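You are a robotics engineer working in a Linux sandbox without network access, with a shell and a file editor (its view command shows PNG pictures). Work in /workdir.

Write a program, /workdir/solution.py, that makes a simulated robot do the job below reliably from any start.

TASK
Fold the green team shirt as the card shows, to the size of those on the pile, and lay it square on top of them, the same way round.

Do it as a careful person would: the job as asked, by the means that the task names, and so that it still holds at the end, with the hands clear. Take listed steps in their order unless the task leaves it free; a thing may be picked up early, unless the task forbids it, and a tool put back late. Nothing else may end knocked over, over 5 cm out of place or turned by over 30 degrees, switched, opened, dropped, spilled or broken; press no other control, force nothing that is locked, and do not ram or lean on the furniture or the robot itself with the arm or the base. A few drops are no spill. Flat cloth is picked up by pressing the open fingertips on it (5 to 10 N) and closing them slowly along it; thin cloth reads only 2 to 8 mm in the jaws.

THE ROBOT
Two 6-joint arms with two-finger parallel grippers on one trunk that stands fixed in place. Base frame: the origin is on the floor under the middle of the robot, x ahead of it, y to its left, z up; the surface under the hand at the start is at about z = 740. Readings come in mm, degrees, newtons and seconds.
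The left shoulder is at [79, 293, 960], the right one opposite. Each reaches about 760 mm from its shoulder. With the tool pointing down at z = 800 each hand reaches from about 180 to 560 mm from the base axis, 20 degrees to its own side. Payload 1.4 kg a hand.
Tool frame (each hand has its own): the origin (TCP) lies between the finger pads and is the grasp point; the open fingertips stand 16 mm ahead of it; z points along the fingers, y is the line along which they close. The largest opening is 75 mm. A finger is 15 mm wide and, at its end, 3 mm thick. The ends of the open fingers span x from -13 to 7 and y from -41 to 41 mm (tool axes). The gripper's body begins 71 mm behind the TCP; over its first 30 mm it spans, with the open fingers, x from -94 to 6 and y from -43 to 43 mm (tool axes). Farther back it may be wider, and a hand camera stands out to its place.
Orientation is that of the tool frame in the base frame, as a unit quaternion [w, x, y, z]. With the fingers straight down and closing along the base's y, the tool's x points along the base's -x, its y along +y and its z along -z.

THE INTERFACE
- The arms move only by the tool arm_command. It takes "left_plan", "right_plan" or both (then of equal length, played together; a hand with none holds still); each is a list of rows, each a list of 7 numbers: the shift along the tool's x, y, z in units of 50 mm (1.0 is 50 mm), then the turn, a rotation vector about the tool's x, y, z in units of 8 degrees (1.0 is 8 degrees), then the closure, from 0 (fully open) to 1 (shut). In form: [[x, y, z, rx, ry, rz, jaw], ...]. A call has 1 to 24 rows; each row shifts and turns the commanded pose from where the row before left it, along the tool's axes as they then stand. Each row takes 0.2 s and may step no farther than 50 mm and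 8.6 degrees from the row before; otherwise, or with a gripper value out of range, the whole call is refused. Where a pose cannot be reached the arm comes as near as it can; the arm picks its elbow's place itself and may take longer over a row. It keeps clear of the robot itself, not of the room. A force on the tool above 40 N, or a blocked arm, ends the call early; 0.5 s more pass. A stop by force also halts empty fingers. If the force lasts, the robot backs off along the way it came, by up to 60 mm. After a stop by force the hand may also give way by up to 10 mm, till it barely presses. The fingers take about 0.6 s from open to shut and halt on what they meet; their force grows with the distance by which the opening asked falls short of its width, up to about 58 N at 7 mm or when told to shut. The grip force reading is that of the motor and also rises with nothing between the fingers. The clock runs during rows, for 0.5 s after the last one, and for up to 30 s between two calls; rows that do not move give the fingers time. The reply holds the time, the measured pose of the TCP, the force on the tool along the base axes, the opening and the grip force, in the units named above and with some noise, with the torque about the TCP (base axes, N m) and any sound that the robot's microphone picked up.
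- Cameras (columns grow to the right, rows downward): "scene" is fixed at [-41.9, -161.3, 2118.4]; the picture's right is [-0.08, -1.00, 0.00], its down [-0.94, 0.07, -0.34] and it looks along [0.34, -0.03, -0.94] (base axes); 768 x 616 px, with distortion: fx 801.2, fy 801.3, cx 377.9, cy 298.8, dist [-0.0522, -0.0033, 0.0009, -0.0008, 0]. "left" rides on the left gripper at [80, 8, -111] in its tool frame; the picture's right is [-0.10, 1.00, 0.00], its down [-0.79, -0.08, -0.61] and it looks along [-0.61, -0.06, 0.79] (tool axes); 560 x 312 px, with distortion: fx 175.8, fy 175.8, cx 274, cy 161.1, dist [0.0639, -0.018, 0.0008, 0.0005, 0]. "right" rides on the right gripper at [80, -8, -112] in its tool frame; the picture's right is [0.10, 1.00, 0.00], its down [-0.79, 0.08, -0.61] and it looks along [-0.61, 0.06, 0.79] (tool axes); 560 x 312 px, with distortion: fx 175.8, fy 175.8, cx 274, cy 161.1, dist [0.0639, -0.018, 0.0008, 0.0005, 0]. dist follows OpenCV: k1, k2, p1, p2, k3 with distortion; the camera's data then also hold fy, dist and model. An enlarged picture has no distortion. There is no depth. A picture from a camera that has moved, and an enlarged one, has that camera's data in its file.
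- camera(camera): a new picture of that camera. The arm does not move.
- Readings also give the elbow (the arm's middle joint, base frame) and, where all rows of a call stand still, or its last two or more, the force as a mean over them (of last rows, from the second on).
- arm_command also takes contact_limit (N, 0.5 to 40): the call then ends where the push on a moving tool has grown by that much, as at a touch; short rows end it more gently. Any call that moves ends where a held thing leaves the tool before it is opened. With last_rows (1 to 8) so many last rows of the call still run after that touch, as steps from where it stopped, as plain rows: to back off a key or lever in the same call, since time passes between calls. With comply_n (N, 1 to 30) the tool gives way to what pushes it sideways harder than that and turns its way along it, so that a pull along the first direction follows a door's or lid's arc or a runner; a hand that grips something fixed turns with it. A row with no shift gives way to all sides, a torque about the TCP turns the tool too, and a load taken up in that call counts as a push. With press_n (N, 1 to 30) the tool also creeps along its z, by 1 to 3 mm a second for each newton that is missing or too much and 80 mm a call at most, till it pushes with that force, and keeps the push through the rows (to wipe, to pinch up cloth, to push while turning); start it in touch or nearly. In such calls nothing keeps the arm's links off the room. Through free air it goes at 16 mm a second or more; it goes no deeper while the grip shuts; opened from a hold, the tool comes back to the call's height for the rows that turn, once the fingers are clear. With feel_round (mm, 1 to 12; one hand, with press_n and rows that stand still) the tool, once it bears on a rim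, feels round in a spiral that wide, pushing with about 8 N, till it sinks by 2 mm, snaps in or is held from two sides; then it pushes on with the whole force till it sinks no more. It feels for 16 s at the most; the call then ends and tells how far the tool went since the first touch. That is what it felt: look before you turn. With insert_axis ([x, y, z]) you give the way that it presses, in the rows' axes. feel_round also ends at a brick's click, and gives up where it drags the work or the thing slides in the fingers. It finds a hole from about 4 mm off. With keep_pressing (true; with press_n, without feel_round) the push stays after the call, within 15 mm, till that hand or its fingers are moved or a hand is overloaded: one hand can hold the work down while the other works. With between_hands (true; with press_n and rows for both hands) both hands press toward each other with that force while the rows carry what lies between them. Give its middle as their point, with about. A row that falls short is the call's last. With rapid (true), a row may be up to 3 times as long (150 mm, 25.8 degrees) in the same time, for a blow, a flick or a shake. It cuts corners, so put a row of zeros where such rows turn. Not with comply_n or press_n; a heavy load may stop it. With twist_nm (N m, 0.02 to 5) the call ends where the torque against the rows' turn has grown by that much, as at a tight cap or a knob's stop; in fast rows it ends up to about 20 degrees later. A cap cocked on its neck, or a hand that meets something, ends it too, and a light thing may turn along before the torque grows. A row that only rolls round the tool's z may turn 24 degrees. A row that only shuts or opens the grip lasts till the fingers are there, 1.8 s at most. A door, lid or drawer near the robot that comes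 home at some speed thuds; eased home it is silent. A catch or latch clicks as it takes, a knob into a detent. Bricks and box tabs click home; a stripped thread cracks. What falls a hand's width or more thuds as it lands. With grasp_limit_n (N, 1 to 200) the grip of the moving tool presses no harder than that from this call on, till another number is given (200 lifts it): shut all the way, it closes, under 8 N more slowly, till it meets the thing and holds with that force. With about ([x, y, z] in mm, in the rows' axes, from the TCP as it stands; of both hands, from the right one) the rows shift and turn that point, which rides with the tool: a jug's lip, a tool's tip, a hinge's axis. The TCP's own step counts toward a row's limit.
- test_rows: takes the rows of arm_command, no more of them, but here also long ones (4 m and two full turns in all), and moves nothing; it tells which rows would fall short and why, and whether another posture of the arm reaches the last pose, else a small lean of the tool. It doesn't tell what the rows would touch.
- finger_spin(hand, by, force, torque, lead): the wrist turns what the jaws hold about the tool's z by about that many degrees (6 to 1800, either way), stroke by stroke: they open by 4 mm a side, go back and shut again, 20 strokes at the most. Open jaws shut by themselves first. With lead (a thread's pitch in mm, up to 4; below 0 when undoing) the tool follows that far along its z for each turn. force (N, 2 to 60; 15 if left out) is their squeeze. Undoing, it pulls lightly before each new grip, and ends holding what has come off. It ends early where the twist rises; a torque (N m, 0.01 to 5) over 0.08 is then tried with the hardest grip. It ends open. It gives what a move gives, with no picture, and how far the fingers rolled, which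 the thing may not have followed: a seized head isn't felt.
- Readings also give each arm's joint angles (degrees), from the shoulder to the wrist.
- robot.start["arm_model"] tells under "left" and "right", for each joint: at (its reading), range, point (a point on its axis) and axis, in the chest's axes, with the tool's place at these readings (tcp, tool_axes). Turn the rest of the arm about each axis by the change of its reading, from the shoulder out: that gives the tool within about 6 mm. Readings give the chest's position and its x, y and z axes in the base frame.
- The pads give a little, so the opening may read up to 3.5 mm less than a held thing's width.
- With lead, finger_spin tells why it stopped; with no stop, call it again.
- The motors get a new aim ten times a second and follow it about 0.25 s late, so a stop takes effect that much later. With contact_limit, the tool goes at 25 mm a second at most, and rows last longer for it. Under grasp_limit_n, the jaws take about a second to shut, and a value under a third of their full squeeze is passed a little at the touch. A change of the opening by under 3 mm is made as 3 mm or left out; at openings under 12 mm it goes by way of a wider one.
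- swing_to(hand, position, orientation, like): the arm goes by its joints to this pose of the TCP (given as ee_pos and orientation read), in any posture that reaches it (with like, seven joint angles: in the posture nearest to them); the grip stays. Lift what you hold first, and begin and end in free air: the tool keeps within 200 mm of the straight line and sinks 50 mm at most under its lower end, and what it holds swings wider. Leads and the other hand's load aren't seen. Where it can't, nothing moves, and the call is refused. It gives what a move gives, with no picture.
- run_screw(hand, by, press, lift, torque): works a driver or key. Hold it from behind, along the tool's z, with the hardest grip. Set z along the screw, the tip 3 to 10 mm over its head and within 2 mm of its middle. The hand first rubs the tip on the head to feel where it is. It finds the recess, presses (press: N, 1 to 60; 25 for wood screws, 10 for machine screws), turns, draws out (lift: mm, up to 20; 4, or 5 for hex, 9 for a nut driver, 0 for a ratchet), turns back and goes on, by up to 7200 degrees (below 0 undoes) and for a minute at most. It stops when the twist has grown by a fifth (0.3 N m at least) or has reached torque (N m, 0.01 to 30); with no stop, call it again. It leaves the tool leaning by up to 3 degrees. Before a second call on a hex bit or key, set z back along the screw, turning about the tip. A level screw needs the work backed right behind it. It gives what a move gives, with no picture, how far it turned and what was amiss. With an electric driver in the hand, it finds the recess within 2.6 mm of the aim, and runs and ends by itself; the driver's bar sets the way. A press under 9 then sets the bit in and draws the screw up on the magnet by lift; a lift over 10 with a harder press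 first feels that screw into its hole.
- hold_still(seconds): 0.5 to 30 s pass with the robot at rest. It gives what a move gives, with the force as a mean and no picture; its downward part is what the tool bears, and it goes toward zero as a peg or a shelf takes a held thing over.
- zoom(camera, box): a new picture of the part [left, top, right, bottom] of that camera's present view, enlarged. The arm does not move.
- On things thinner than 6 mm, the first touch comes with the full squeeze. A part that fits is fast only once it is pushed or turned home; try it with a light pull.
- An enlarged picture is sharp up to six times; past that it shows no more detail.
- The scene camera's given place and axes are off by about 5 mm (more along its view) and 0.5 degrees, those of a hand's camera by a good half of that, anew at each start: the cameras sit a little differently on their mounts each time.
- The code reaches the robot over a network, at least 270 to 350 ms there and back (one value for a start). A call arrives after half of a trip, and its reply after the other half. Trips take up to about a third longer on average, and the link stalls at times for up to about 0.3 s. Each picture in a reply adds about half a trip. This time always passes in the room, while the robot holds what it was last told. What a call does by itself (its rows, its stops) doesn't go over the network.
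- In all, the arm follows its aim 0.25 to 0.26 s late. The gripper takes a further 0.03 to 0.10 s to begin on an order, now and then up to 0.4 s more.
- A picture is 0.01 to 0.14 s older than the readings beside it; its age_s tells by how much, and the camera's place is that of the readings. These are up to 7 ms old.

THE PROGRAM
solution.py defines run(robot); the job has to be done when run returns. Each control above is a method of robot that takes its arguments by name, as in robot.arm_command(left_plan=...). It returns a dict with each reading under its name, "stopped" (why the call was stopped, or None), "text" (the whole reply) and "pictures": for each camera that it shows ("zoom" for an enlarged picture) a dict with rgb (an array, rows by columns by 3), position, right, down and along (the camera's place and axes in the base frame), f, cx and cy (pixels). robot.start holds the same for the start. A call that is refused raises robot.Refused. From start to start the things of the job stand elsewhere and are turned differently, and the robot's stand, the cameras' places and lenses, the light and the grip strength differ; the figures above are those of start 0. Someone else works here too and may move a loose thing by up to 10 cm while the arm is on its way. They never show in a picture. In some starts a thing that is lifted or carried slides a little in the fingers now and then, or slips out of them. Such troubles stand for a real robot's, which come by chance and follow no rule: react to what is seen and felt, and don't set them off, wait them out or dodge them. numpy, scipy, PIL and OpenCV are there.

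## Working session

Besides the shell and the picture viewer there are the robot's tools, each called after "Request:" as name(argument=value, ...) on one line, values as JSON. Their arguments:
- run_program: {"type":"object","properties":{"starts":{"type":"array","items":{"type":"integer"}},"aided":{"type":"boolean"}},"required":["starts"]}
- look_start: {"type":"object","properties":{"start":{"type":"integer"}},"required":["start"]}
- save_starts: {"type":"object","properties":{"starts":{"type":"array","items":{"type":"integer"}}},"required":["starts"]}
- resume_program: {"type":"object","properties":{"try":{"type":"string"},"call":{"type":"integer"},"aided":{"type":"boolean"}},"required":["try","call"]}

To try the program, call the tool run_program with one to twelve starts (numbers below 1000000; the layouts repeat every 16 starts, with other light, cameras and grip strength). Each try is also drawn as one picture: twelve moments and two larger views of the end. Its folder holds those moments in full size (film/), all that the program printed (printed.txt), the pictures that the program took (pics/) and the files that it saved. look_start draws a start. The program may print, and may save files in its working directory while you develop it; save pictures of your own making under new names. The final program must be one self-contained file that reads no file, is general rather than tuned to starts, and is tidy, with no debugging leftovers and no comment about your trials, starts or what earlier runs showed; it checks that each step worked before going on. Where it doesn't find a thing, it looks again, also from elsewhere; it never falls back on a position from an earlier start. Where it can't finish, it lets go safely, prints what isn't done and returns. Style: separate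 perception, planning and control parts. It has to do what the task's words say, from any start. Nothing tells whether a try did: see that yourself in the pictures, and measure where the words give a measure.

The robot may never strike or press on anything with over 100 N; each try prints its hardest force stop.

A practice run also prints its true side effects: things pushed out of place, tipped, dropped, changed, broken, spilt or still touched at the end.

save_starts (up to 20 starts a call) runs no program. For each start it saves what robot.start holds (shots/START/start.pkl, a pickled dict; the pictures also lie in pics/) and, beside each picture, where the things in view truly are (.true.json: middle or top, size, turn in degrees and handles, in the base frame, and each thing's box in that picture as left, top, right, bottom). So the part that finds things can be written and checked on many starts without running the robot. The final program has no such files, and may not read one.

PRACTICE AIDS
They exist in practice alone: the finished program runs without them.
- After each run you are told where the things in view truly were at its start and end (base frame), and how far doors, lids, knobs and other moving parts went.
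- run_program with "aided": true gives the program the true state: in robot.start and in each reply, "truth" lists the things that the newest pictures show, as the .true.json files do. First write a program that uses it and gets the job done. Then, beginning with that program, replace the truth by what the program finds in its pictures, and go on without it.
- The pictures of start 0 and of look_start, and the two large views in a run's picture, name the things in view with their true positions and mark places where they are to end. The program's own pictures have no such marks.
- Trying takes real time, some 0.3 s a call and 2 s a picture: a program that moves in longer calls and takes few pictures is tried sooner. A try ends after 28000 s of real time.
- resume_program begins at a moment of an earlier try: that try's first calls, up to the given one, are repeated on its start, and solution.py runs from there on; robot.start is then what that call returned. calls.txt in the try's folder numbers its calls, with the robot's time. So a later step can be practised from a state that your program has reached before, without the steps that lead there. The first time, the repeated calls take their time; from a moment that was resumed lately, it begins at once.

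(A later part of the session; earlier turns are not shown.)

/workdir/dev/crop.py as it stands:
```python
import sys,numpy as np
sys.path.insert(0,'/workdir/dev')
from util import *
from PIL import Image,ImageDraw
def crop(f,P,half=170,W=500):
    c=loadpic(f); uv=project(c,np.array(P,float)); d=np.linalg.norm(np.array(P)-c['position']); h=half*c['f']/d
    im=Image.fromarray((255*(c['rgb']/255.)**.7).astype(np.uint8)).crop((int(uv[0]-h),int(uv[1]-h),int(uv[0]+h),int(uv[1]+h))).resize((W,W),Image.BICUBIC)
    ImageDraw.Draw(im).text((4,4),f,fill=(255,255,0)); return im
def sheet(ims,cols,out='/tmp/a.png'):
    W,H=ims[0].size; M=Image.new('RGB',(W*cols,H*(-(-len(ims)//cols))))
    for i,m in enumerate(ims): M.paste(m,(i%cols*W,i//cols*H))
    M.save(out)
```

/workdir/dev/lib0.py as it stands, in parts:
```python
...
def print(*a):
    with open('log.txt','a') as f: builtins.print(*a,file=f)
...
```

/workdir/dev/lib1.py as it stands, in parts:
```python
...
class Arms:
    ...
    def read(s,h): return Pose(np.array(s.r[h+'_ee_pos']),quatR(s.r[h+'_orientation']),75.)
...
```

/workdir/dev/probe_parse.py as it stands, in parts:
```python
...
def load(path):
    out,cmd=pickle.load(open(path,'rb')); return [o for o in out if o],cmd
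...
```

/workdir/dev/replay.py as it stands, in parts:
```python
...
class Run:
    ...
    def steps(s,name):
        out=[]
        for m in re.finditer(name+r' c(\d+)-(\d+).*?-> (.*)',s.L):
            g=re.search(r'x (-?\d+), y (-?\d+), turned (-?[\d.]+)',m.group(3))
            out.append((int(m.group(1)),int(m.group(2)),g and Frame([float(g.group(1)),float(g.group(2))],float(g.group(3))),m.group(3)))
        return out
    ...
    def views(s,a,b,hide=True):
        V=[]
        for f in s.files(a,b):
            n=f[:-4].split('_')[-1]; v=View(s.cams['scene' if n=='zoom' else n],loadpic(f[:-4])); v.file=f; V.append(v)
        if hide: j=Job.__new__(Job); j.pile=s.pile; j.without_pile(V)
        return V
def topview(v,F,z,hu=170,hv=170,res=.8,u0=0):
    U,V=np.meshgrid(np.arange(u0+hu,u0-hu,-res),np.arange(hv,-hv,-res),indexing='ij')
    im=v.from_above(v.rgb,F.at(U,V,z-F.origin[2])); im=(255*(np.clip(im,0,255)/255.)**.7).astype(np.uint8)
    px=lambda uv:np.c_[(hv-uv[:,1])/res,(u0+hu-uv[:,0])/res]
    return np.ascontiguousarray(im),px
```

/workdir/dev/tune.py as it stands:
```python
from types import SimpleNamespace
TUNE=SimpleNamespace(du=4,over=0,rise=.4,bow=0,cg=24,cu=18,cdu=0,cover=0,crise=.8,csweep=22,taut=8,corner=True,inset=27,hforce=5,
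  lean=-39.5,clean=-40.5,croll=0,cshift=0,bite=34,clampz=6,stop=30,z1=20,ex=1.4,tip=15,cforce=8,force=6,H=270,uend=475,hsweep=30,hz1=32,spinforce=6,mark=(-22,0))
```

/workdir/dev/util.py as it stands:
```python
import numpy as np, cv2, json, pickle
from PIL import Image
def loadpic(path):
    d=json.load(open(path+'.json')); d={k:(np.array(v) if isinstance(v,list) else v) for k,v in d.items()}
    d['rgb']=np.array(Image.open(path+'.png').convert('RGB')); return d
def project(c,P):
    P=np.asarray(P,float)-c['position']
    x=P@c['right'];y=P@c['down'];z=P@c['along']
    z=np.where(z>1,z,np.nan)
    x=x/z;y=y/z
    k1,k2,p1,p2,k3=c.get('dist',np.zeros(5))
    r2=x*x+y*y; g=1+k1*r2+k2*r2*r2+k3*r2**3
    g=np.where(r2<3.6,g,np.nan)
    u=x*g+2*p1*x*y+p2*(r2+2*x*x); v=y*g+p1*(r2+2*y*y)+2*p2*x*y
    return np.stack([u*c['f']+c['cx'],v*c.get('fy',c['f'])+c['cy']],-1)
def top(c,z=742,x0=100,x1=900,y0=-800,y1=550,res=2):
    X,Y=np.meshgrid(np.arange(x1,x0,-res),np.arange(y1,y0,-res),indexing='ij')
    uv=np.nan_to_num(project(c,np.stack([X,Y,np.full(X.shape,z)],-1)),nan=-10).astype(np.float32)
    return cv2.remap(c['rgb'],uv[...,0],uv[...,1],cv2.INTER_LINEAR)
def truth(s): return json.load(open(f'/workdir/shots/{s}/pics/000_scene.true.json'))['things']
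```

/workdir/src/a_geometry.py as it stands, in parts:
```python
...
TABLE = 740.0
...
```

View /tmp/a.png

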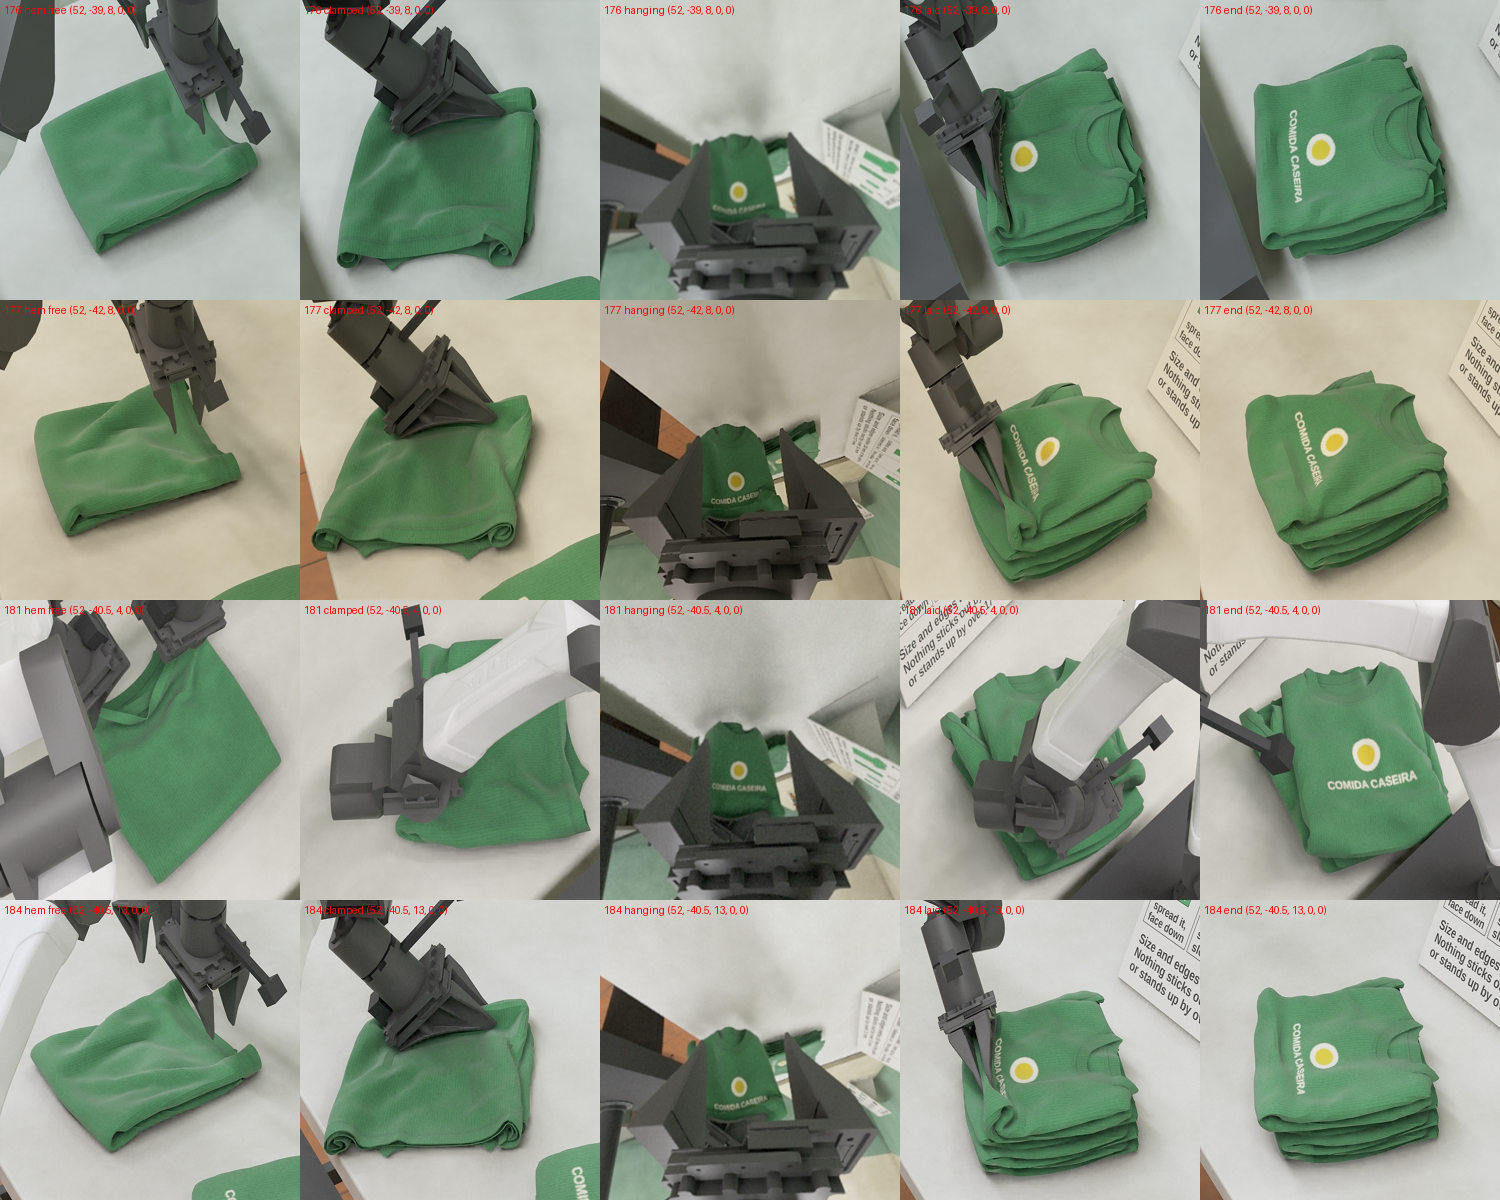

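```bash
cd /workdir && python dev/trace.py 014 176 177 181 184 186 190 191
```

```text
== 176 ['VARIANT (52, -39, 8, 0, 0)']
  find_strip   end [  4. -17.] yaw  -0.6 w  206 | neck [477   0] hem mid [ 7 -6] corners [  8 -97] [ 5 84] top 27
  nap hem laid end [269. -28.] yaw   3.4 w  205 | neck [221   3] hem mid [162  -7] corners [159 -97] [165  83] top 65
  nap hem free end [269. -28.] yaw   3.4 w  205 | neck [221   3] hem mid [228 -15] corners [224 -97] [232  66] top 39
  find_packet  end [-108.    3.] yaw   0.3 w  206 | neck [221   3] hem mid [228 -15] corners [224 -96] [232  66] top 39
  find_packet  end [-116.    0.] yaw   0.6 w  205 | neck [218   1] hem mid [228 -20] corners [ 225 -101] [231  61] top 37
  find_packet  end [-116.    4.] yaw   1.1 w  205 | neck [218   1] hem mid [229 -21] corners [ 225 -105] [232  62] top 36
  snap         end [-95.   8.] yaw  -7.9 w  190 | neck [192  29] hem mid [205   9] corners [214 -74] [195  92] top 42
  snap hanging end [56.  4.] yaw  -7.6 w  189 | neck [-10  13] hem mid [54  2] corners [ 53 -76] [55 80] top 271
  snap laid    end [-97.   2.] yaw  -5.4 w  190 | neck [185 -11] hem mid [191   7] corners [192 103] [190 -89] top 50
  snap settled end [-97.   2.] yaw  -5.4 w  190 | neck [185 -11] hem mid [191   8] corners [191 104] [190 -89] top 50
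  nap released end [-129.    4.] yaw  -5.2 w  198 | neck [218 -11] hem mid [224   8] corners [225 104] [222 -89] top 38
  snap end     end [-129.    4.] yaw  -5.2 w  198 | neck [218 -11] hem mid [224   8] corners [225 104] [222 -89] top 38
== 177 ['VARIANT (52, -42, 8, 0, 0)']
  find_strip   end [  0. -15.] yaw   0.8 w  220 | neck [476   1] hem mid [5 4] corners [  2 -91] [  7 100] top 38
  nap hem laid end [262. -12.] yaw   1.7 w  204 | neck [222   3] hem mid [165   4] corners [167 -92] [162  99] top 62
  nap hem free end [262. -12.] yaw   1.7 w  204 | neck [222   2] hem mid [223   5] corners [234 -88] [213  98] top 41
  find_packet  end [-106.    6.] yaw   1.1 w  204 | neck [222   2] hem mid [224   5] corners [234 -88] [213  97] top 42
  find_packet  end [-113.   -6.] yaw   2.3 w  203 | neck [218  -1] hem mid [223   1] corners [233 -91] [214  93] top 40
  find_packet  end [-118.    0.] yaw   0.8 w  203 | neck [220   0] hem mid [225   1] corners [233 -92] [216  94] top 37
  snap         end [-112.    3.] yaw  -2.9 w  180 | neck [208   9] hem mid [212  13] corners [226 -79] [199 104] top 42
  snap hanging end [45.  6.] yaw  -4.5 w  177 | neck [-8 -2] hem mid [ 63 -15] corners [  68 -111] [59 82] top 264
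  snap laid    end [-87.   4.] yaw  -4.6 w  202 | neck [210 -10] hem mid [186  32] corners [182 139] [191 -76] top 45
  snap settled end [-101.   16.] yaw  -6.3 w  199 | neck [210 -12] hem mid [186  27] corners [182 136] [190 -81] top 45
  nap released end [-124.   18.] yaw  -7.5 w  191 | neck [232  -7] hem mid [209  31] corners [203 140] [215 -78] top 42
  snap end     end [-124.   18.] yaw  -7.5 w  191 | neck [232  -7] hem mid [209  31] corners [203 140] [215 -78] top 42
== 181 ['VARIANT (52, -40.5, 4, 0, 0)']
  find_strip   end [  2. -32.] yaw   0.6 w  207 | neck [476  -6] hem mid [7 4] corners [  7 -87] [ 7 94] top 40
  nap hem laid end [256. -22.] yaw  -2.5 w  205 | neck [225   5] hem mid [168  -6] corners [172 -96] [165  85] top 63
  nap hem free end [255. -22.] yaw  -2.8 w  205 | neck [226   7] hem mid [212 -13] corners [214 -95] [211  69] top 49
  find_packet  end [-109.    1.] yaw  -0.6 w  206 | neck [227   7] hem mid [213 -12] corners [214 -94] [211  70] top 49
  find_packet  end [-114.    2.] yaw   1.4 w  204 | neck [224   6] hem mid [218 -16] corners [ 217 -101] [219  70] top 39
  find_packet  end [-111.   -4.] yaw   3.9 w  203 | neck [223   3] hem mid [219 -17] corners [ 217 -104] [220  71] top 39
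  snap         end [-99.   0.] yaw  -5.7 w  180 | neck [202  34] hem mid [201  13] corners [211 -74] [190  99] top 46
  snap hanging end [52.  4.] yaw  -8.2 w  175 | neck [ 7 37] hem mid [52 11] corners [ 58 -81] [ 46 103] top 272
  snap laid    end [-90.  -0.] yaw  -3.2 w  195 | neck [208 -47] hem mid [187   4] corners [196 113] [ 178 -105] top 51
  snap settled end [-103.   14.] yaw  -4.6 w  202 | neck [201 -60] hem mid [184  -3] corners [202 110] [ 166 -117] top 54
  nap released end [-121.   26.] yaw -15.9 w  197 | neck [230 -25] hem mid [202  26] corners [197 141] [206 -88] top 37
  snap end     end [-121.   26.] yaw -15.9 w  197 | neck [230 -25] hem mid [202  26] corners [197 141] [206 -88] top 37
== 184 ['VARIANT (52, -40.5, 13, 0, 0)']
  find_strip   end [  6. -27.] yaw  -0.0 w  218 | neck [475   1] hem mid [ 3 -4] corners [  3 -99] [ 3 91] top 26
  nap hem laid end [272. -42.] yaw   5.8 w  216 | neck [220   7] hem mid [165 -10] corners [ 158 -105] [171  84] top 58
  nap hem free end [272. -42.] yaw   5.8 w  216 | neck [220   6] hem mid [225  -6] corners [231 -92] [219  80] top 39
  find_packet  end [-104.    0.] yaw   1.1 w  216 | neck [220   5] hem mid [225  -8] corners [230 -93] [219  78] top 39
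  find_packet  end [-116.   -0.] yaw   1.8 w  217 | neck [215   3] hem mid [225 -11] corners [229 -95] [222  73] top 39
  find_packet  end [-116.    3.] yaw   2.1 w  216 | neck [217   4] hem mid [227 -14] corners [ 231 -104] [222  76] top 37
  snap         end [-108.    2.] yaw   1.8 w  186 | neck [206   8] hem mid [215  -8] corners [221 -97] [209  80] top 39
  snap hanging end [44.  8.] yaw  -0.9 w  189 | neck [-11  11] hem mid [62 -6] corners [ 55 -87] [69 76] top 267
  snap laid    end [-92.  -4.] yaw  -3.7 w  202 | neck [193 -17] hem mid [186  14] corners [194 111] [179 -83] top 52
  snap settled end [-92.  -4.] yaw  -4.0 w  201 | neck [194 -16] hem mid [187  15] corners [194 111] [180 -82] top 52
  nap released end [-122.   -0.] yaw  -8.1 w  205 | neck [224  -1] hem mid [216  29] corners [216 127] [215 -69] top 42
  snap end     end [-122.   -0.] yaw  -8.1 w  205 | neck [224  -1] hem mid [216  29] corners [216 127] [215 -69] top 42
== 186 ['VARIANT (57, -40.5, 8, 7, 0)']
  find_strip   end [ 12. -24.] yaw  -0.3 w  227 | neck [477  -1] hem mid [4 1] corners [   4 -104] [  5 106] top 36
  nap hem laid end [282. -41.] yaw   6.4 w  223 | neck [219   0] hem mid [156  -8] corners [ 152 -111] [160  96] top 60
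  nap hem free end [281. -41.] yaw   6.7 w  224 | neck [219  -2] hem mid [230  -4] corners [239 -88] [221  80] top 48
  find_packet  end [-93.  -2.] yaw   0.5 w  223 | neck [219  -1] hem mid [230  -5] corners [239 -89] [221  80] top 48
  find_packet  end [-125.    6.] yaw  -0.5 w  225 | neck [214   1] hem mid [235   1] corners [240 -85] [230  87] top 39
  find_packet  end [-124.    8.] yaw   0.3 w  224 | neck [217   0] hem mid [237  -4] corners [242 -93] [233  86] top 39
  snap         end [-108.    8.] yaw   0.3 w  197 | neck [199  -1] hem mid [219  -5] corners [223 -95] [215  85] top 42
  snap hanging end [42. 11.] yaw  -3.8 w  196 | neck [ 0 -2] hem mid [61  0] corners [ 61 -88] [61 87] top 272
  snap laid    end [-94.  -3.] yaw  -1.4 w  206 | neck [190 -25] hem mid [189  23] corners [191 142] [187 -96] top 55
  snap settled end [-94.  -3.] yaw  -1.4 w  206 | neck [190 -25] hem mid [189  22] corners [191 141] [187 -96] top 56
  nap released end [-117.    0.] yaw  -5.9 w  215 | neck [216 -12] hem mid [210  35] corners [202 153] [218 -84] top 42
  snap end     end [-117.    0.] yaw  -5.9 w  215 | neck [216 -12] hem mid [210  35] corners [202 153] [218 -84] top 42
== 190 ['VARIANT (57, -44, 8, 0, 0)']
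  find_strip   end [  8. -19.] yaw   0.8 w  218 | neck [474  -7] hem mid [4 2] corners [  1 -86] [ 6 91] top 41
  nap hem laid end [271. -14.] yaw   1.1 w  202 | neck [220   2] hem mid [165  -4] corners [ 159 -100] [171  92] top 55
  nap hem free end [271. -14.] yaw   1.1 w  202 | neck [220   2] hem mid [229   9] corners [236 -73] [223  91] top 41
  find_packet  end [-104.    4.] yaw  -0.6 w  203 | neck [220   2] hem mid [229   9] corners [236 -73] [223  91] top 41
  find_packet  end [-117.   11.] yaw   0.6 w  202 | neck [215  -1] hem mid [228   6] corners [234 -73] [222  85] top 40
  find_packet  end [-114.   20.] yaw  -0.3 w  201 | neck [217  -3] hem mid [229   0] corners [236 -81] [222  82] top 39
  snap         end [-99.  12.] yaw   1.2 w  195 | neck [200  -4] hem mid [211   1] corners [214 -81] [208  82] top 47
  snap hanging end [46.  7.] yaw   2.8 w  186 | neck [ 39 -18] hem mid [ 59 -16] corners [  50 -106] [67 74] top 266
  snap laid    end [-86.   1.] yaw   3.1 w  206 | neck [201  13] hem mid [184  -5] corners [181  87] [186 -97] top 47
  snap settled end [-86.   0.] yaw   3.4 w  205 | neck [201  13] hem mid [184  -5] corners [182  87] [186 -98] top 47
  nap released end [-98.   2.] yaw   0.3 w  209 | neck [214  22] hem mid [197   4] corners [190  96] [203 -88] top 49
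  snap end     end [-98.   2.] yaw   0.3 w  209 | neck [214  22] hem mid [197   4] corners [190  96] [203 -88] top 49
== 191 ['VARIANT (57, -40.5, 8, 0, 12)']
  find_strip   end [ 18. -36.] yaw   1.3 w  225 | neck [475  -3] hem mid [4 0] corners [  -1 -101] [  9 101] top 29
  nap hem laid end [286. -44.] yaw   4.8 w  226 | neck [221  17] hem mid [162   1] corners [166 -95] [157  97] top 71
  nap hem free end [286. -44.] yaw   5.3 w  226 | neck [221  15] hem mid [230  -6] corners [231 -98] [230  87] top 35
  find_packet  end [-90.   5.] yaw   1.3 w  226 | neck [221  16] hem mid [230  -6] corners [231 -98] [229  87] top 35
  find_packet  end [-132.    4.] yaw   0.8 w  223 | neck [221  14] hem mid [228  -8] corners [228 -98] [229  81] top 34
  snap         end [-118.   10.] yaw  -5.7 w  192 | neck [201  31] hem mid [212   9] corners [220 -81] [204  99] top 44
  snap hanging end [ 28. -12.] yaw   3.8 w  195 | neck [ 7 11] hem mid [ 65 -19] corners [  68 -111] [61 73] top 271
  snap laid    end [-74.  10.] yaw  -0.6 w  205 | neck [189   1] hem mid [177  14] corners [171  97] [183 -70] top 53
  snap settled end [-74.  10.] yaw  -0.6 w  205 | neck [189   1] hem mid [177  14] corners [171  97] [183 -70] top 52
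  nap released end [-104.    6.] yaw   4.3 w  215 | neck [219 -13] hem mid [207  -1] corners [209  81] [206 -84] top 39
  snap end     end [-104.    6.] yaw   4.3 w  215 | neck [219 -13] hem mid [207  -1] corners [209  81] [206 -84] top 39
```

```bash
cd /workdir && cat dev/pf.py dev/replay.py && grep -n "find_strip\|flip c\|take_hem" runs/014_start176/log.txt && ls runs/014_start176/pics | tr '\n' ' ' | head -c 2500; ls runs/014_start176 runs/014_start176/film
```

```text
import sys,glob,re; sys.path.insert(0,'/workdir/dev')
from crop import *
def calls(d): return {int(l.split()[0]):l.split()[-1] for l in open(d+'/calls.txt')}
def picfile(d):
    cams=[k for k,v in sorted(calls(d).items()) if v in ('camera','zoom')]; fs=[f for f in sorted(glob.glob(d+'/pics/*.png')) if '000_' not in f]
    return dict(zip(cams,fs))
import sys,glob,re,pickle,json,os; sys.path.insert(0,'/workdir/dev')
from pf import *
exec(''.join(open(f).read() for f in sorted(glob.glob('/workdir/src/[a-e]_*.py'))+['/workdir/dev/tune.py']))
np.set_printoptions(precision=1,suppress=True,linewidth=220)
class Run:
    def __init__(s,d):
        s.d=d; s.L=open(d+'/log.txt').read(); s.pf=picfile(d); st=pickle.load(open(d+'/state.pkl','rb'))
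        s.arms={h:Arm(h) for h in SIDE}; s.cams={'scene':SceneCamera()}; s.cams['scene'].error[:]=st['errors']['scene']
        for h in SIDE:
            s.arms[h].error[:]=st['errors'][h]; c=HandCamera.__new__(HandCamera); c.arm=s.arms[h]; c.error=c.arm.error; c.offset,c.axes=st['mounts'][h]; s.cams[h]=c
        s.pile=st['pile'] and Frame(st['pile'][0],st['pile'][1],st['pile'][0][2])
    def steps(s,name):
        out=[]
        for m in re.finditer(name+r' c(\d+)-(\d+).*?-> (.*)',s.L):
            g=re.search(r'x (-?\d+), y (-?\d+), turned (-?[\d.]+)',m.group(3))
            out.append((int(m.group(1)),int(m.group(2)),g and Frame([float(g.group(1)),float(g.group(2))],float(g.group(3))),m.group(3)))
        return out
    def files(s,a,b): return [f for n,f in s.pf.items() if a<n<=b]
    def views(s,a,b,hide=True):
        V=[]
        for f in s.files(a,b):
            n=f[:-4].split('_')[-1]; v=View(s.cams['scene' if n=='zoom' else n],loadpic(f[:-4])); v.file=f; V.append(v)
        if hide: j=Job.__new__(Job); j.pile=s.pile; j.without_pile(V)
        return V
def topview(v,F,z,hu=170,hv=170,res=.8,u0=0):
    U,V=np.meshgrid(np.arange(u0+hu,u0-hu,-res),np.arange(hv,-hv,-res),indexing='ij')
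    im=v.from_above(v.rgb,F.at(U,V,z-F.origin[2])); im=(255*(np.clip(im,0,255)/255.)**.7).astype(np.uint8)
    px=lambda uv:np.c_[(hv-uv[:,1])/res,(u0+hu-uv[:,0])/res]
    return np.ascontiguousarray(im),px
32:flip c28-33 cpu 0.1 -> None
37:flip c33-38 cpu 0.1 -> None
43:find_strip c38-45 cpu 0.2 -> x 239, y 84, turned 0.7 size [ 84.4  76.4 122.9 126.7] doubt [0.5 5.7 0.4] support [225 128   0   0   1   8   0   0   2  14 124 246 142]
51:take_hem c45-49 cpu 0.1 -> {'left': <<run_path>.Grip object at 0x7f90274b50f0>, 'right': <<run_path>.Grip o
000_left.json 000_left.png 000_right.json 000_right.png 000_scene.json 000_scene.png 002_left.json 002_left.png 003_right.json 003_right.png 005_left.json 005_left.png 007_right.json 007_right.png 009_left.json 009_left.png 011_right.json 011_right.png 013_left.json 013_left.png 014_right.json 014_right.png 017_left.json 017_left.png 018_right.json 018_right.png 020_left.json 020_left.png 021_right.json 021_right.png 024_left.json 024_left.png 025_right.json 025_right.png 027_left.json 027_left.png 028_right.json 028_right.png 031_scene.json 031_scene.png 032_left.json 032_left.png 033_right.json 033_right.png 050_left.json 050_left.png 051_right.json 051_right.png 052_scene.json 052_scene.png 054_left.json 054_left.png 055_right.json 055_right.png 063_scene.json 063_scene.png 064_left.json 064_left.png 065_right.json 065_right.png 068_zoom.json 068_zoom.png 070_zoom.json 070_zoom.png 073_left.json 073_left.png 074_right.json 074_right.png 075_scene.json 075_scene.png 082_left.json 082_left.png 083_right.json 083_right.png 084_scene.json 084_scene.png 089_left.json 089_left.png 090_right.json 090_right.png 091_scene.json 091_scene.png 094_right.json 094_right.png 096_scene.json 096_scene.png 098_right.json 098_right.png 103_right.json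 103_right.png 104_zoom.json 104_zoom.png 108_left.json 108_left.png 109_right.json 109_right.png 110_zoom.json 110_zoom.png 116_zoom.json 116_zoom.png 117_right.json 117_right.png 118_scene.json 118_scene.png 119_zoom.json 119_zoom.png 121_right.json 121_right.png 122_zoom.json 122_zoom.png 124_right.json 124_right.png 127_right.json 127_right.png 129_zoom.json 129_zoom.png 130_scene.json 130_scene.png runs/014_start176:
calls.txt
film
film.png
log.txt
pics
printed.txt
solution.py
state.pkl

runs/014_start176/film:
00_0s.png
01_17s.png
02_31s.png
03_54s.png
04_73s.png
05_88s.png
06_101s.png
07_119s.png
08_139s.png
09_158s.png
10_181s.png
11_195s.png
```

```bash
cd /workdir && cat > /tmp/v1.py <<'E'
exec(open('/workdir/dev/replay.py').read())
ims=[]
for k in (176,177,181,184,186,188,190,191):
    r=Run(f'runs/014_start{k}'); a,b,F,_=r.steps('find_strip')[0]
    V=r.views(a,b,False)
    for v in V[:2]+V[3:4]:
        im,px=topview(v,F,TABLE+12,250,170,1.15,215); ims.append(Image.fromarray(im))
sheet(ims,6)
E
python /tmp/v1.py; cat dev/crop.py
```

```text
import sys,numpy as np
sys.path.insert(0,'/workdir/dev')
from util import *
from PIL import Image,ImageDraw
def crop(f,P,half=170,W=500):
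    c=loadpic(f); uv=project(c,np.array(P,float)); d=np.linalg.norm(np.array(P)-c['position']); h=half*c['f']/d
    im=Image.fromarray((255*(c['rgb']/255.)**.7).astype(np.uint8)).crop((int(uv[0]-h),int(uv[1]-h),int(uv[0]+h),int(uv[1]+h))).resize((W,W),Image.BICUBIC)
    ImageDraw.Draw(im).text((4,4),f,fill=(255,255,0)); return im
def sheet(ims,cols,out='/tmp/a.png'):
    W,H=ims[0].size; M=Image.new('RGB',(W*cols,H*(-(-len(ims)//cols))))
    for i,m in enumerate(ims): M.paste(m,(i%cols*W,i//cols*H))
    M.save(out)
```

View /tmp/a.png

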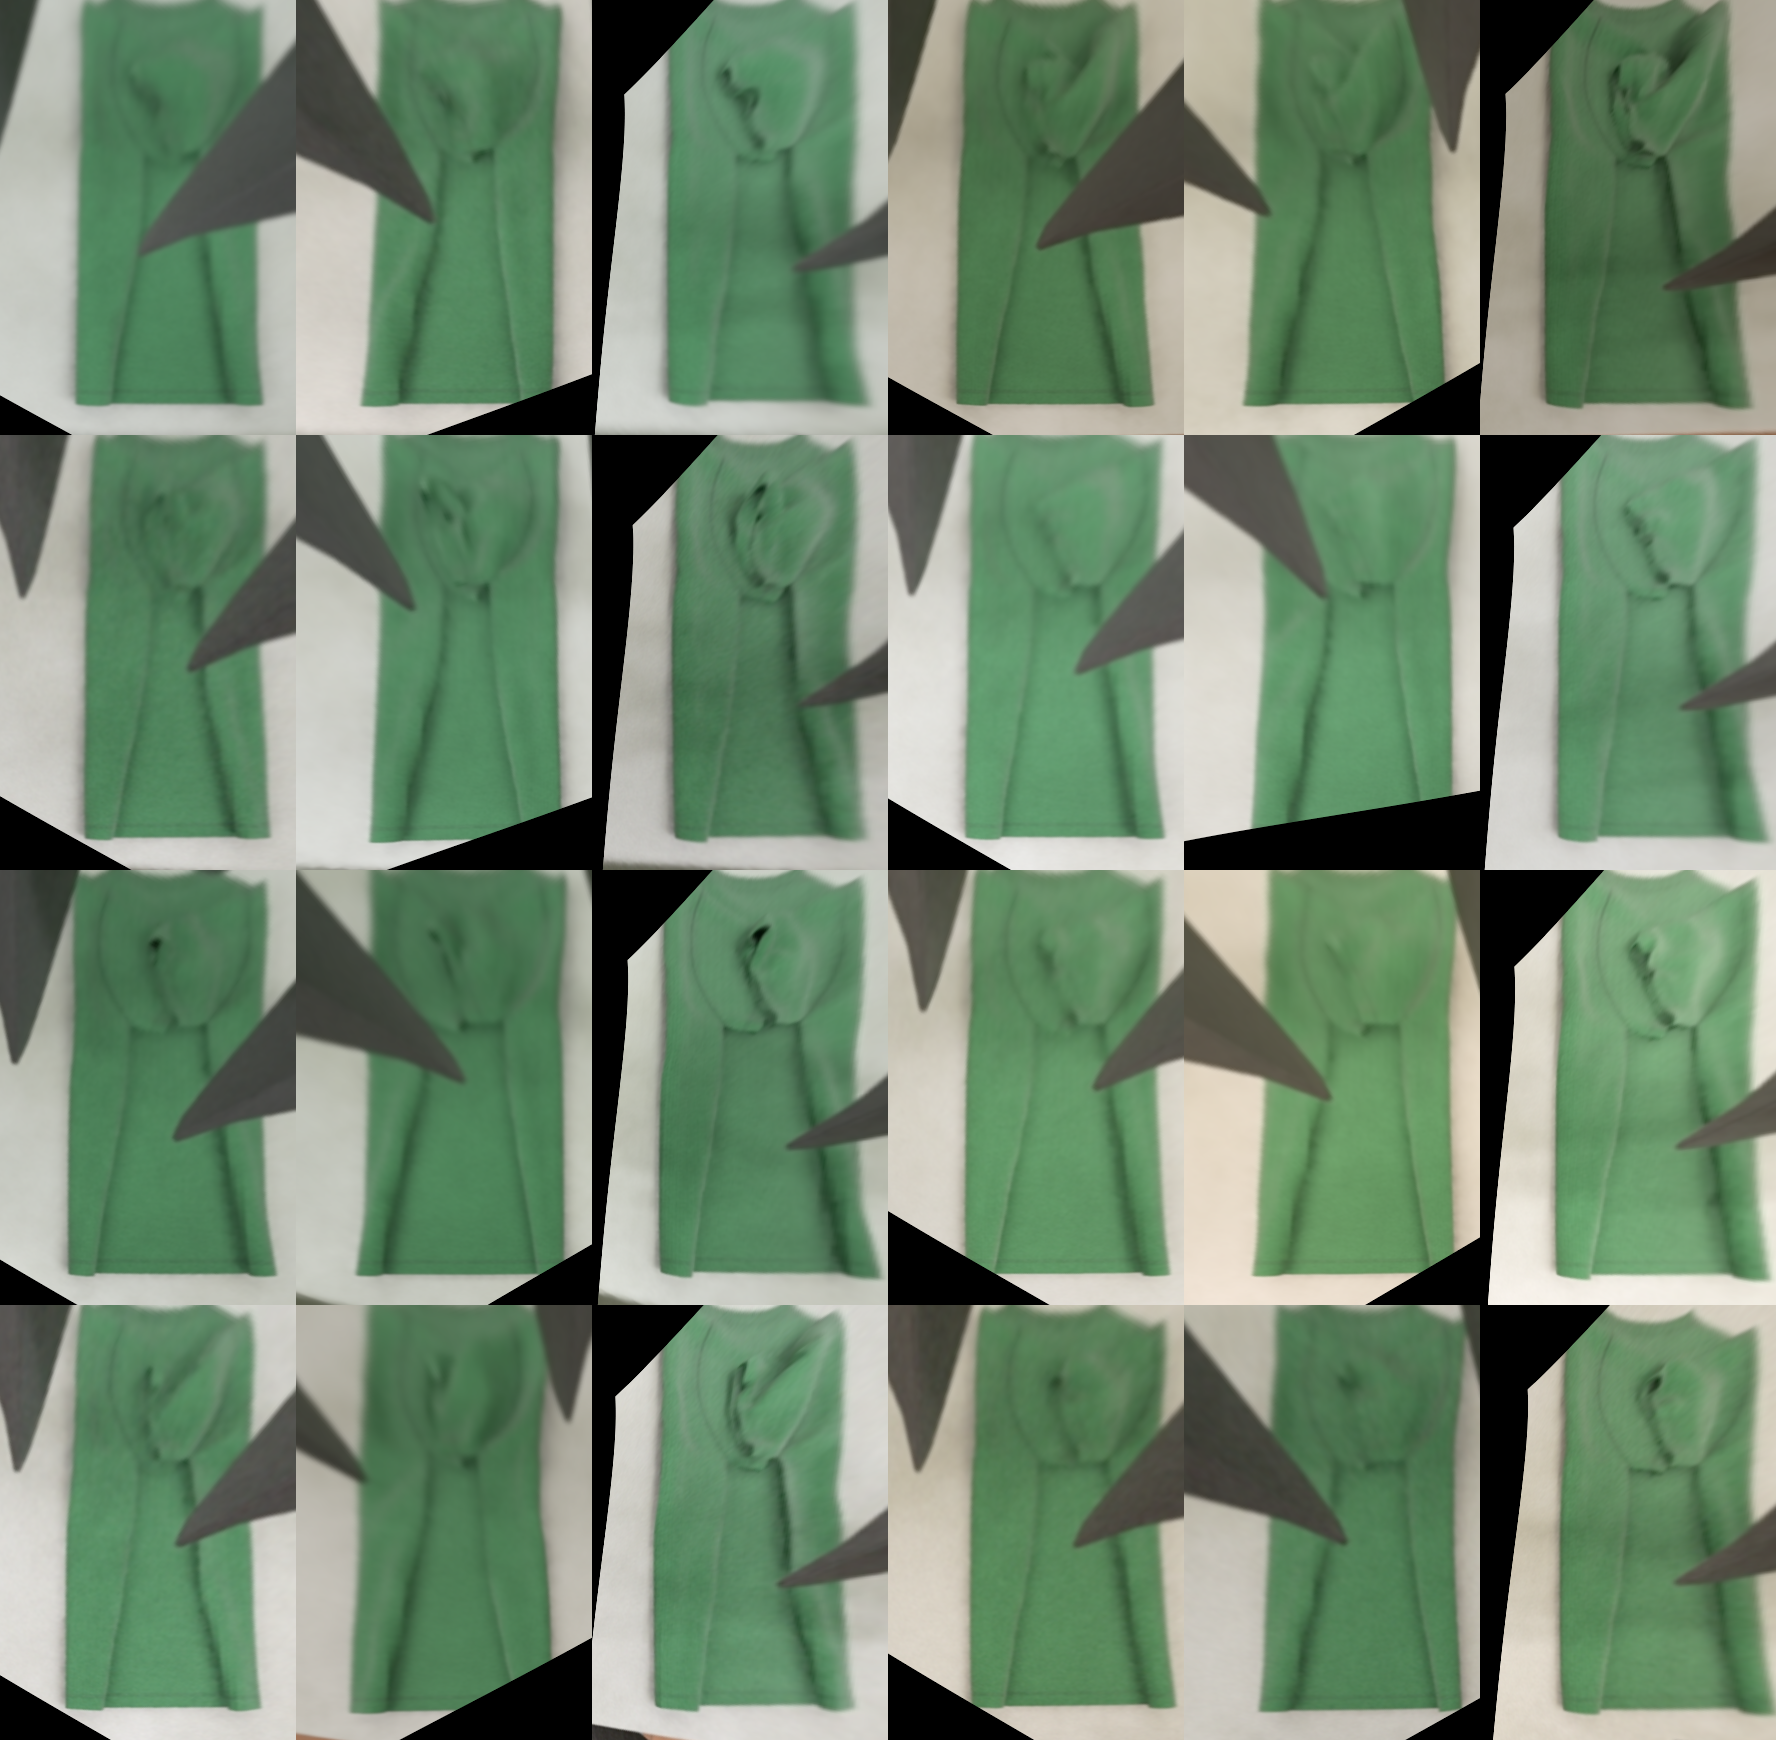

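```bash
cd /workdir && ls shots/0 shots/0/pics; python - <<'E'
import json
t=json.load(open('shots/0/pics/000_scene.true.json'))
for x in (t if isinstance(t,list) else t.get('things',t)): print(json.dumps(x)[:700])
E
grep -n "snap end\|check_result\|print at" runs/014_start1{76,84}/log.txt | cut -c1-330; cat runs/014_start176/printed.txt | head; cat dev/fin.py
```

```text
shots/0:
pics
start.pkl

shots/0/pics:
000_left.json
000_left.png
000_left.true.json
000_right.json
000_right.png
000_right.true.json
000_scene.json
000_scene.png
000_scene.true.json
{"name": "green team shirt", "centre": [499.0, 65.0, 742.0], "corners": [[238.0, 246.0, 743.0], [241.0, -119.0, 742.0], [628.0, -208.0, 743.0], [624.0, 341.0, 743.0]], "top_z": 747.0, "own_corners": [[241.0, -119.0, 742.0], [238.0, 246.0, 743.0], [624.0, 341.0, 743.0], [628.0, -208.0, 743.0]], "lies_open": 1.0, "neck": [723.0, 67.0, 742.0], "box": [122, 167, 384, 434]}
{"name": "folded team shirt", "centre": [334.0, -324.0, 792.0], "size": [215.0, 244.0, 21.0], "yaw": -103.0, "tilt": 0, "foot_top_z": [781.0, 802.0], "box": [404, 281, 524, 419]}
{"name": "folded team shirt", "centre": [335.0, -340.0, 771.0], "size": [215.0, 244.0, 21.0], "yaw": -101.0, "tilt": 0, "foot_top_z": [759.0, 783.0], "box": [481, 304, 525, 421]}
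{"name": "folded team shirt", "centre": [342.0, -333.0, 750.0], "size": [215.0, 244.0, 21.0], "yaw": -104.0, "tilt": 0, "foot_top_z": [738.0, 762.0]}
runs/014_start176/log.txt:108:  snap end c106 own [[105,87,11],[84,-105,15],[-10,39,8],[-7,-52,5],[87,-27,1]] top 38 corners [[-138,-95,20],[85,-111,12],[97,112,1],[-120,102,18],[87,-27,1]] top 38
runs/014_start176/log.txt:110:    print at [-46.4 -11. ] -6.0 true [[-136,-95,21],[87,-110,13],[98,113,2],[-119,102,19],[89,-26,2]] top 39 [[106,88,12],[87,-104,16],[-8,39,9],[-5,-51,6],[89,-26,2]] top 39
runs/014_start176/log.txt:111:check_result c100-107 cpu 0.1 -> x 288, y -325, turned -18.6 z 830
runs/014_start176/log.txt:112:    print at [-46.4 -11. ] -6.0 true [[-136,-95,21],[87,-110,13],[98,113,2],[-119,102,19],[89,-26,2]] top 39 [[106,88,12],[87,-104,16],[-8,39,9],[-5,-51,6],[89,-26,2]] top 39
runs/014_start184/log.txt:107:  snap end c105 own [[110,95,17],[82,-99,18],[1,30,8],[6,-42,7],[100,-33,5]] top 42 corners [[-136,-102,21],[85,-121,22],[105,110,5],[-107,101,26],[100,-33,5]] top 42
runs/014_start184/log.txt:109:    print at [-36.3 -22.5] -5.8 true [[-136,-100,22],[85,-119,23],[103,113,6],[-108,102,27],[99,-30,6]] top 43 [[108,98,18],[82,-96,19],[0,32,9],[5,-40,8],[99,-30,6]] top 43
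runs/014_start184/log.txt:110:check_result c99-106 cpu 0.1 -> x 392, y -361, turned -27.5 z 829
runs/014_start184/log.txt:111:    print at [-36.3 -22.5] -5.8 true [[-136,-100,22],[85,-119,23],[103,113,6],[-108,102,27],[99,-30,6]] top 43 [[108,98,18],[82,-96,19],[0,32,9],[5,-40,8],[99,-30,6]] top 43
"""python fin.py run k... : strip, packet, spun packet, end (scene crops) per start"""
import sys,glob,re; sys.path.insert(0,'/workdir/dev')
from crop import *
run=sys.argv[1]; ims=[]; W=380
def calls(d): return {int(l.split()[0]):l.split()[-1] for l in open(d+'/calls.txt')}
def picfile(d,n):
    """picture file of call n (file numbers run ahead of call numbers)"""
    cams=[k for k,v in sorted(calls(d).items()) if v=='camera']; fs=[f for f in sorted(glob.glob(d+'/pics/*.png')) if '000_' not in f]
    return dict(zip(cams,fs))
for k in sys.argv[2:]:
    d=f'runs/{run}_start{k}'; L=open(d+'/log.txt').read(); pf=picfile(d,0); row=[]
    for name,half in (('find_strip',270),('find_packet',180),('check_result',190)):
        ms=list(re.finditer(name+r' c(\d+)-(\d+).*?x (-?\d+), y (-?\d+), turned (-?[\d.]+)',L))
        for m in (ms[:1]+ms[-1:] if name=='find_packet' else ms[-1:]):
            a,b,x,y=map(int,m.groups()[:4]); yaw=np.radians(float(m.group(5))); P=[x,y,760]
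            if name=='find_strip': P=[x+250*np.cos(yaw),y+250*np.sin(yaw),750]
            if name=='check_result': P[2]=820
            fs=[f for n,f in pf.items() if a<n<=b]; sc=[f for f in fs if 'scene' in f]
            if sc: row.append(crop(sc[-1][:-4],P,half,W))
            if name=='check_result': row.append(Image.open([f for f in fs if 'right' in f][-1]).convert('RGB').crop((110,0,450,312)).resize((W,W)))
    ims+=(row+[Image.new('RGB',(W,W))]*5)[:5]
sheet(ims,5)
```

```bash
cd /workdir && sed -n '/check_pile/,$p' runs/014_start177/log.txt | cut -c1-250 | grep -v "fit \|true own"; cat dev/sim.py
```

```text
check_pile c74-79 cpu 0.1 -> None
    pile x 453, y -315, turned 2.7 z 803 | true x 454, y -311, turned 3.0
  c80 t=132.9 rt=1059 right n=15 room=12 at=[426.  22. 897.] [150. -42.  -0.] err=[-1.7 -0.2  0.8] F=[1.9, 3.3, 1.0] op=72.2
  c81 t=134.7 rt=1065 right n=5 room=8 at=[459.  77. 797.] [150. -42.  -0.] err=[1.6 2.9 2.6] F=[-0.5, 0.2, 1.3] op=72.2
  c82 t=138.3 rt=1152 right n=14 room=9 at=[445.  56. 772.] [151. -41.  -3.] err=[20.8 25.4 42.8] F=[2.5, 3.3, 9.1] op=8.2
  snap clamped c84 own [[109,-87,13],[91,97,22],[-16,-50,11],[10,19,13],[96,2,2]] top 42 corners [[107,-113,13],[98,112,21],[-108,93,16],[-117,-87,8],[96,2,2]] top 42
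  c85 t=142.8 rt=1297 right n=14 room=22 at=[373. -78. 998.] [150. -40.   1.] err=[ 0.8  0.5 -2.8] F=[4.1, 7.7, 1.8] op=7.8
  c86 t=147.2 rt=1410 left n=18 room=13 at=[439. 151. 970.] [-109.   25.    8.] err=[0.4 2.6 0.1] F=[-8.3, 1.7, -4.0] op=74.9
  snap hanging c89 own [[104,-110,39],[110,83,45],[88,-41,150],[74,29,132],[37,5,42]] top 264 corners [[129,-110,48],[130,101,49],[52,94,233],[38,-82,231],[37,5,42]] top 264
  c90 t=152.9 rt=1535 left n=18 room=14 at=[301. 480. 978.] [20. 10. -0.] err=[ 1.  -0.3 -2. ] F=[5.7, 4.2, 2.9] op=74.9
  c91 t=157.6 rt=1625 right n=19 room=9 at=[ 600. -356. 1055.] [ 99. -39. -23.] err=[-0.5  3.6 -4.2] F=[-4.0, -0.7, -2.3] op=7.4
  c92 t=162.0 rt=1726 right n=18 room=10 at=[ 366. -367.  842.] [ 93. -40. -16.] err=[6.6 4.  2.3] F=[3.3, 0.5, -0.8] op=7.4
  snap laid c93 own [[105,128,-16],[97,-87,11],[13,42,16],[19,-33,8],[122,-23,0]] top 45 corners [[-79,104,10],[-95,-97,13],[95,-116,0],[105,128,-16],[122,-23,0]] top 45
laid_print c95-95 cpu 0.0 -> x 444, y -326, turned -5.9 z 833
    print at [-10.4 -11. ] -8.6 true [[-79,100,11],[-96,-100,14],[94,-120,1],[105,124,-16],[121,-27,1]] top 46 [[105,124,-16],[95,-91,12],[12,38,17],[18,-37,9],[121,-27,1]] top 46
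  c96 t=165.1 rt=1788 right n=5 room=38 at=[ 355. -359.  842.] [ 93. -40. -17.] err=[7.5 1.5 2.2] F=[4.2, 0.5, -1.1] op=7.0
laid_print c98-98 cpu 0.0 -> x 433, y -322, turned -6.8 z 833
    print at [-21.1  -6.2] -9.4 true [[-87,108,9],[-109,-91,14],[80,-121,3],[104,120,-10],[110,-26,2]] top 46 [[98,125,-17],[82,-91,12],[2,43,17],[7,-33,8],[110,-26,2]] top 46
  c99 t=167.8 rt=1831 right n=5 room=38 at=[ 352. -355.  842.] [ 93. -40. -16.] err=[ 5.8 -0.5  1.6] F=[-0.8, -2.9, 2.4] op=7.0
  snap settled c100 own [[95,131,-20],[79,-86,10],[-1,51,15],[4,-26,7],[106,-19,1]] top 45 corners [[-112,-83,14],[75,-117,4],[102,126,-13],[-90,115,6],[106,-19,1]] top 45
  c101 t=170.9 rt=1869 right n=9 room=40 at=[ 357. -352.  934.] [ 93. -40. -15.] err=[ 0.4  1.8 -2.3] F=[-0.3, 0.2, -1.3] op=25.4
  snap released c103 own [[96,131,-25],[79,-87,10],[1,50,15],[4,-26,7],[106,-19,1]] top 42 corners [[-136,-76,23],[75,-118,3],[102,127,-18],[-111,113,21],[106,-19,1]] top 42
  c104 t=174.7 rt=1874 right n=8 room=9 at=[ 400. -353.  969.] [ 31. -14. -16.] err=[-0.1  1.5 -0.6] F=[-2.3, -0.1, -0.3] op=0.0
  c106 t=177.7 rt=1878 right n=9 room=9 at=[ 405. -247.  985.] [-26.  -9.  16.] err=[-0.6  2.  -3.5] F=[-3.5, 1.9, -1.9] op=0.0
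  c108 t=180.5 rt=1881 right n=8 room=9 at=[326.   2. 997.] [30. 10.  0.] err=[-3.8  2.1 -3. ] F=[-2.2, -3.6, -1.2] op=74.9
  snap end c109 own [[96,131,-25],[79,-87,10],[1,50,15],[4,-26,7],[106,-19,1]] top 42 corners [[-136,-76,23],[75,-118,3],[102,127,-18],[-111,113,21],[106,-19,1]] top 42
laid_print c110-110 cpu 0.0 -> x 429, y -323, turned -6.3 z 832
    print at [-25.3  -7.1] -8.9 true [[-137,-79,24],[74,-122,4],[102,123,-18],[-111,110,22],[105,-24,2]] top 43 [[96,127,-25],[77,-91,11],[0,46,16],[3,-30,8],[105,-24,2]] top 43
check_result c103-110 cpu 0.1 -> x 429, y -323, turned -6.3 z 832
    print at [-25.3  -7.1] -8.9 true [[-137,-79,24],[74,-122,4],[102,123,-18],[-111,110,22],[105,-24,2]] top 43 [[96,127,-25],[77,-91,11],[0,46,16],[3,-30,8],[105,-24,2]] top 43
"""Kinematic dry run: renders flat outlines for the cameras, checks rows."""
import sys,os,pickle,json,numpy as np,cv2
sys.path.insert(0,'/workdir/dev')
from scipy.spatial.transform import Rotation
from util import truth
os.makedirs('/tmp/dry',exist_ok=True); os.chdir('/tmp/dry')
def dry(k):
    os.environ['START']=str(k); G={}; exec(open('/workdir/solution.py').read(),G); Frame=G['Frame']; T=truth(k%16)
    S=pickle.load(open(f'/workdir/shots/{k%16}/start.pkl','rb')); t=max(T[1:],key=lambda x:x['centre'][2]); pile=Frame(t['centre'],t['yaw']+90,802); shirt=G['true_frame'](T[0])
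    class R:
        class Refused(Exception): pass
        start=S; st=dict(S,stopped=None,text='')
        def arm_command(s,**k):
            for h in ('left','right'):
                if h+'_plan' not in k: continue
                rows=k[h+'_plan']; assert 1<=len(rows)<=24; q=s.st[h+'_orientation']; A=Rotation.from_quat([*q[1:],q[0]]); p=np.array(s.st[h+'_ee_pos'])
                for r in rows:
                    assert np.linalg.norm(r[:3])<=1 and np.linalg.norm(r[3:6])<=1.07 and 0<=r[6]<=1
                    p=p+A.apply(np.array(r[:3])*50); A=A*Rotation.from_rotvec(np.radians(r[3:6])*8)
                    m=G['Arm'](h).margin(p,A.as_matrix())
                    if m<0: G['log']('   !!margin',h,p.round(),round(m))
                q=A.as_quat(); s.st=dict(s.st); s.st[h+'_ee_pos']=p; s.st[h+'_orientation']=[q[3],*q[:3]]; s.st[h+'_opening']=max(3,75*(1-r[6]))
            return s.st
        def test_rows(s,**k): return {'text':'every row is in reach'}
        def camera(s,camera): return S
        def zoom(s,**k): return S
    Job=G['Job']; Fit=G['Fit']
    def find_pile(s,v): s.pile=pile; return True
    Job.find_pile=find_pile
    G['search']=lambda seen,o,yaws,near,radius:((shirt if radius>400 else Frame(near,np.mean(yaws))),1.)
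    G['fit_outline']=lambda v,f,shape,size=(),*a,**k:Fit(f,np.array(size,float),np.ones(3),np.full(len(shape(size)),30))
    G['mismatch']=lambda *a,**k:(0,0); G['locate_print']=lambda *a,**k:Frame(pile.at(-5,3),pile.yaw,830)
    G['log']('==== start',k); G['run'](R())
if os.path.exists('log.txt'): os.remove('log.txt')
for k in sys.argv[1:]: dry(int(k))
```

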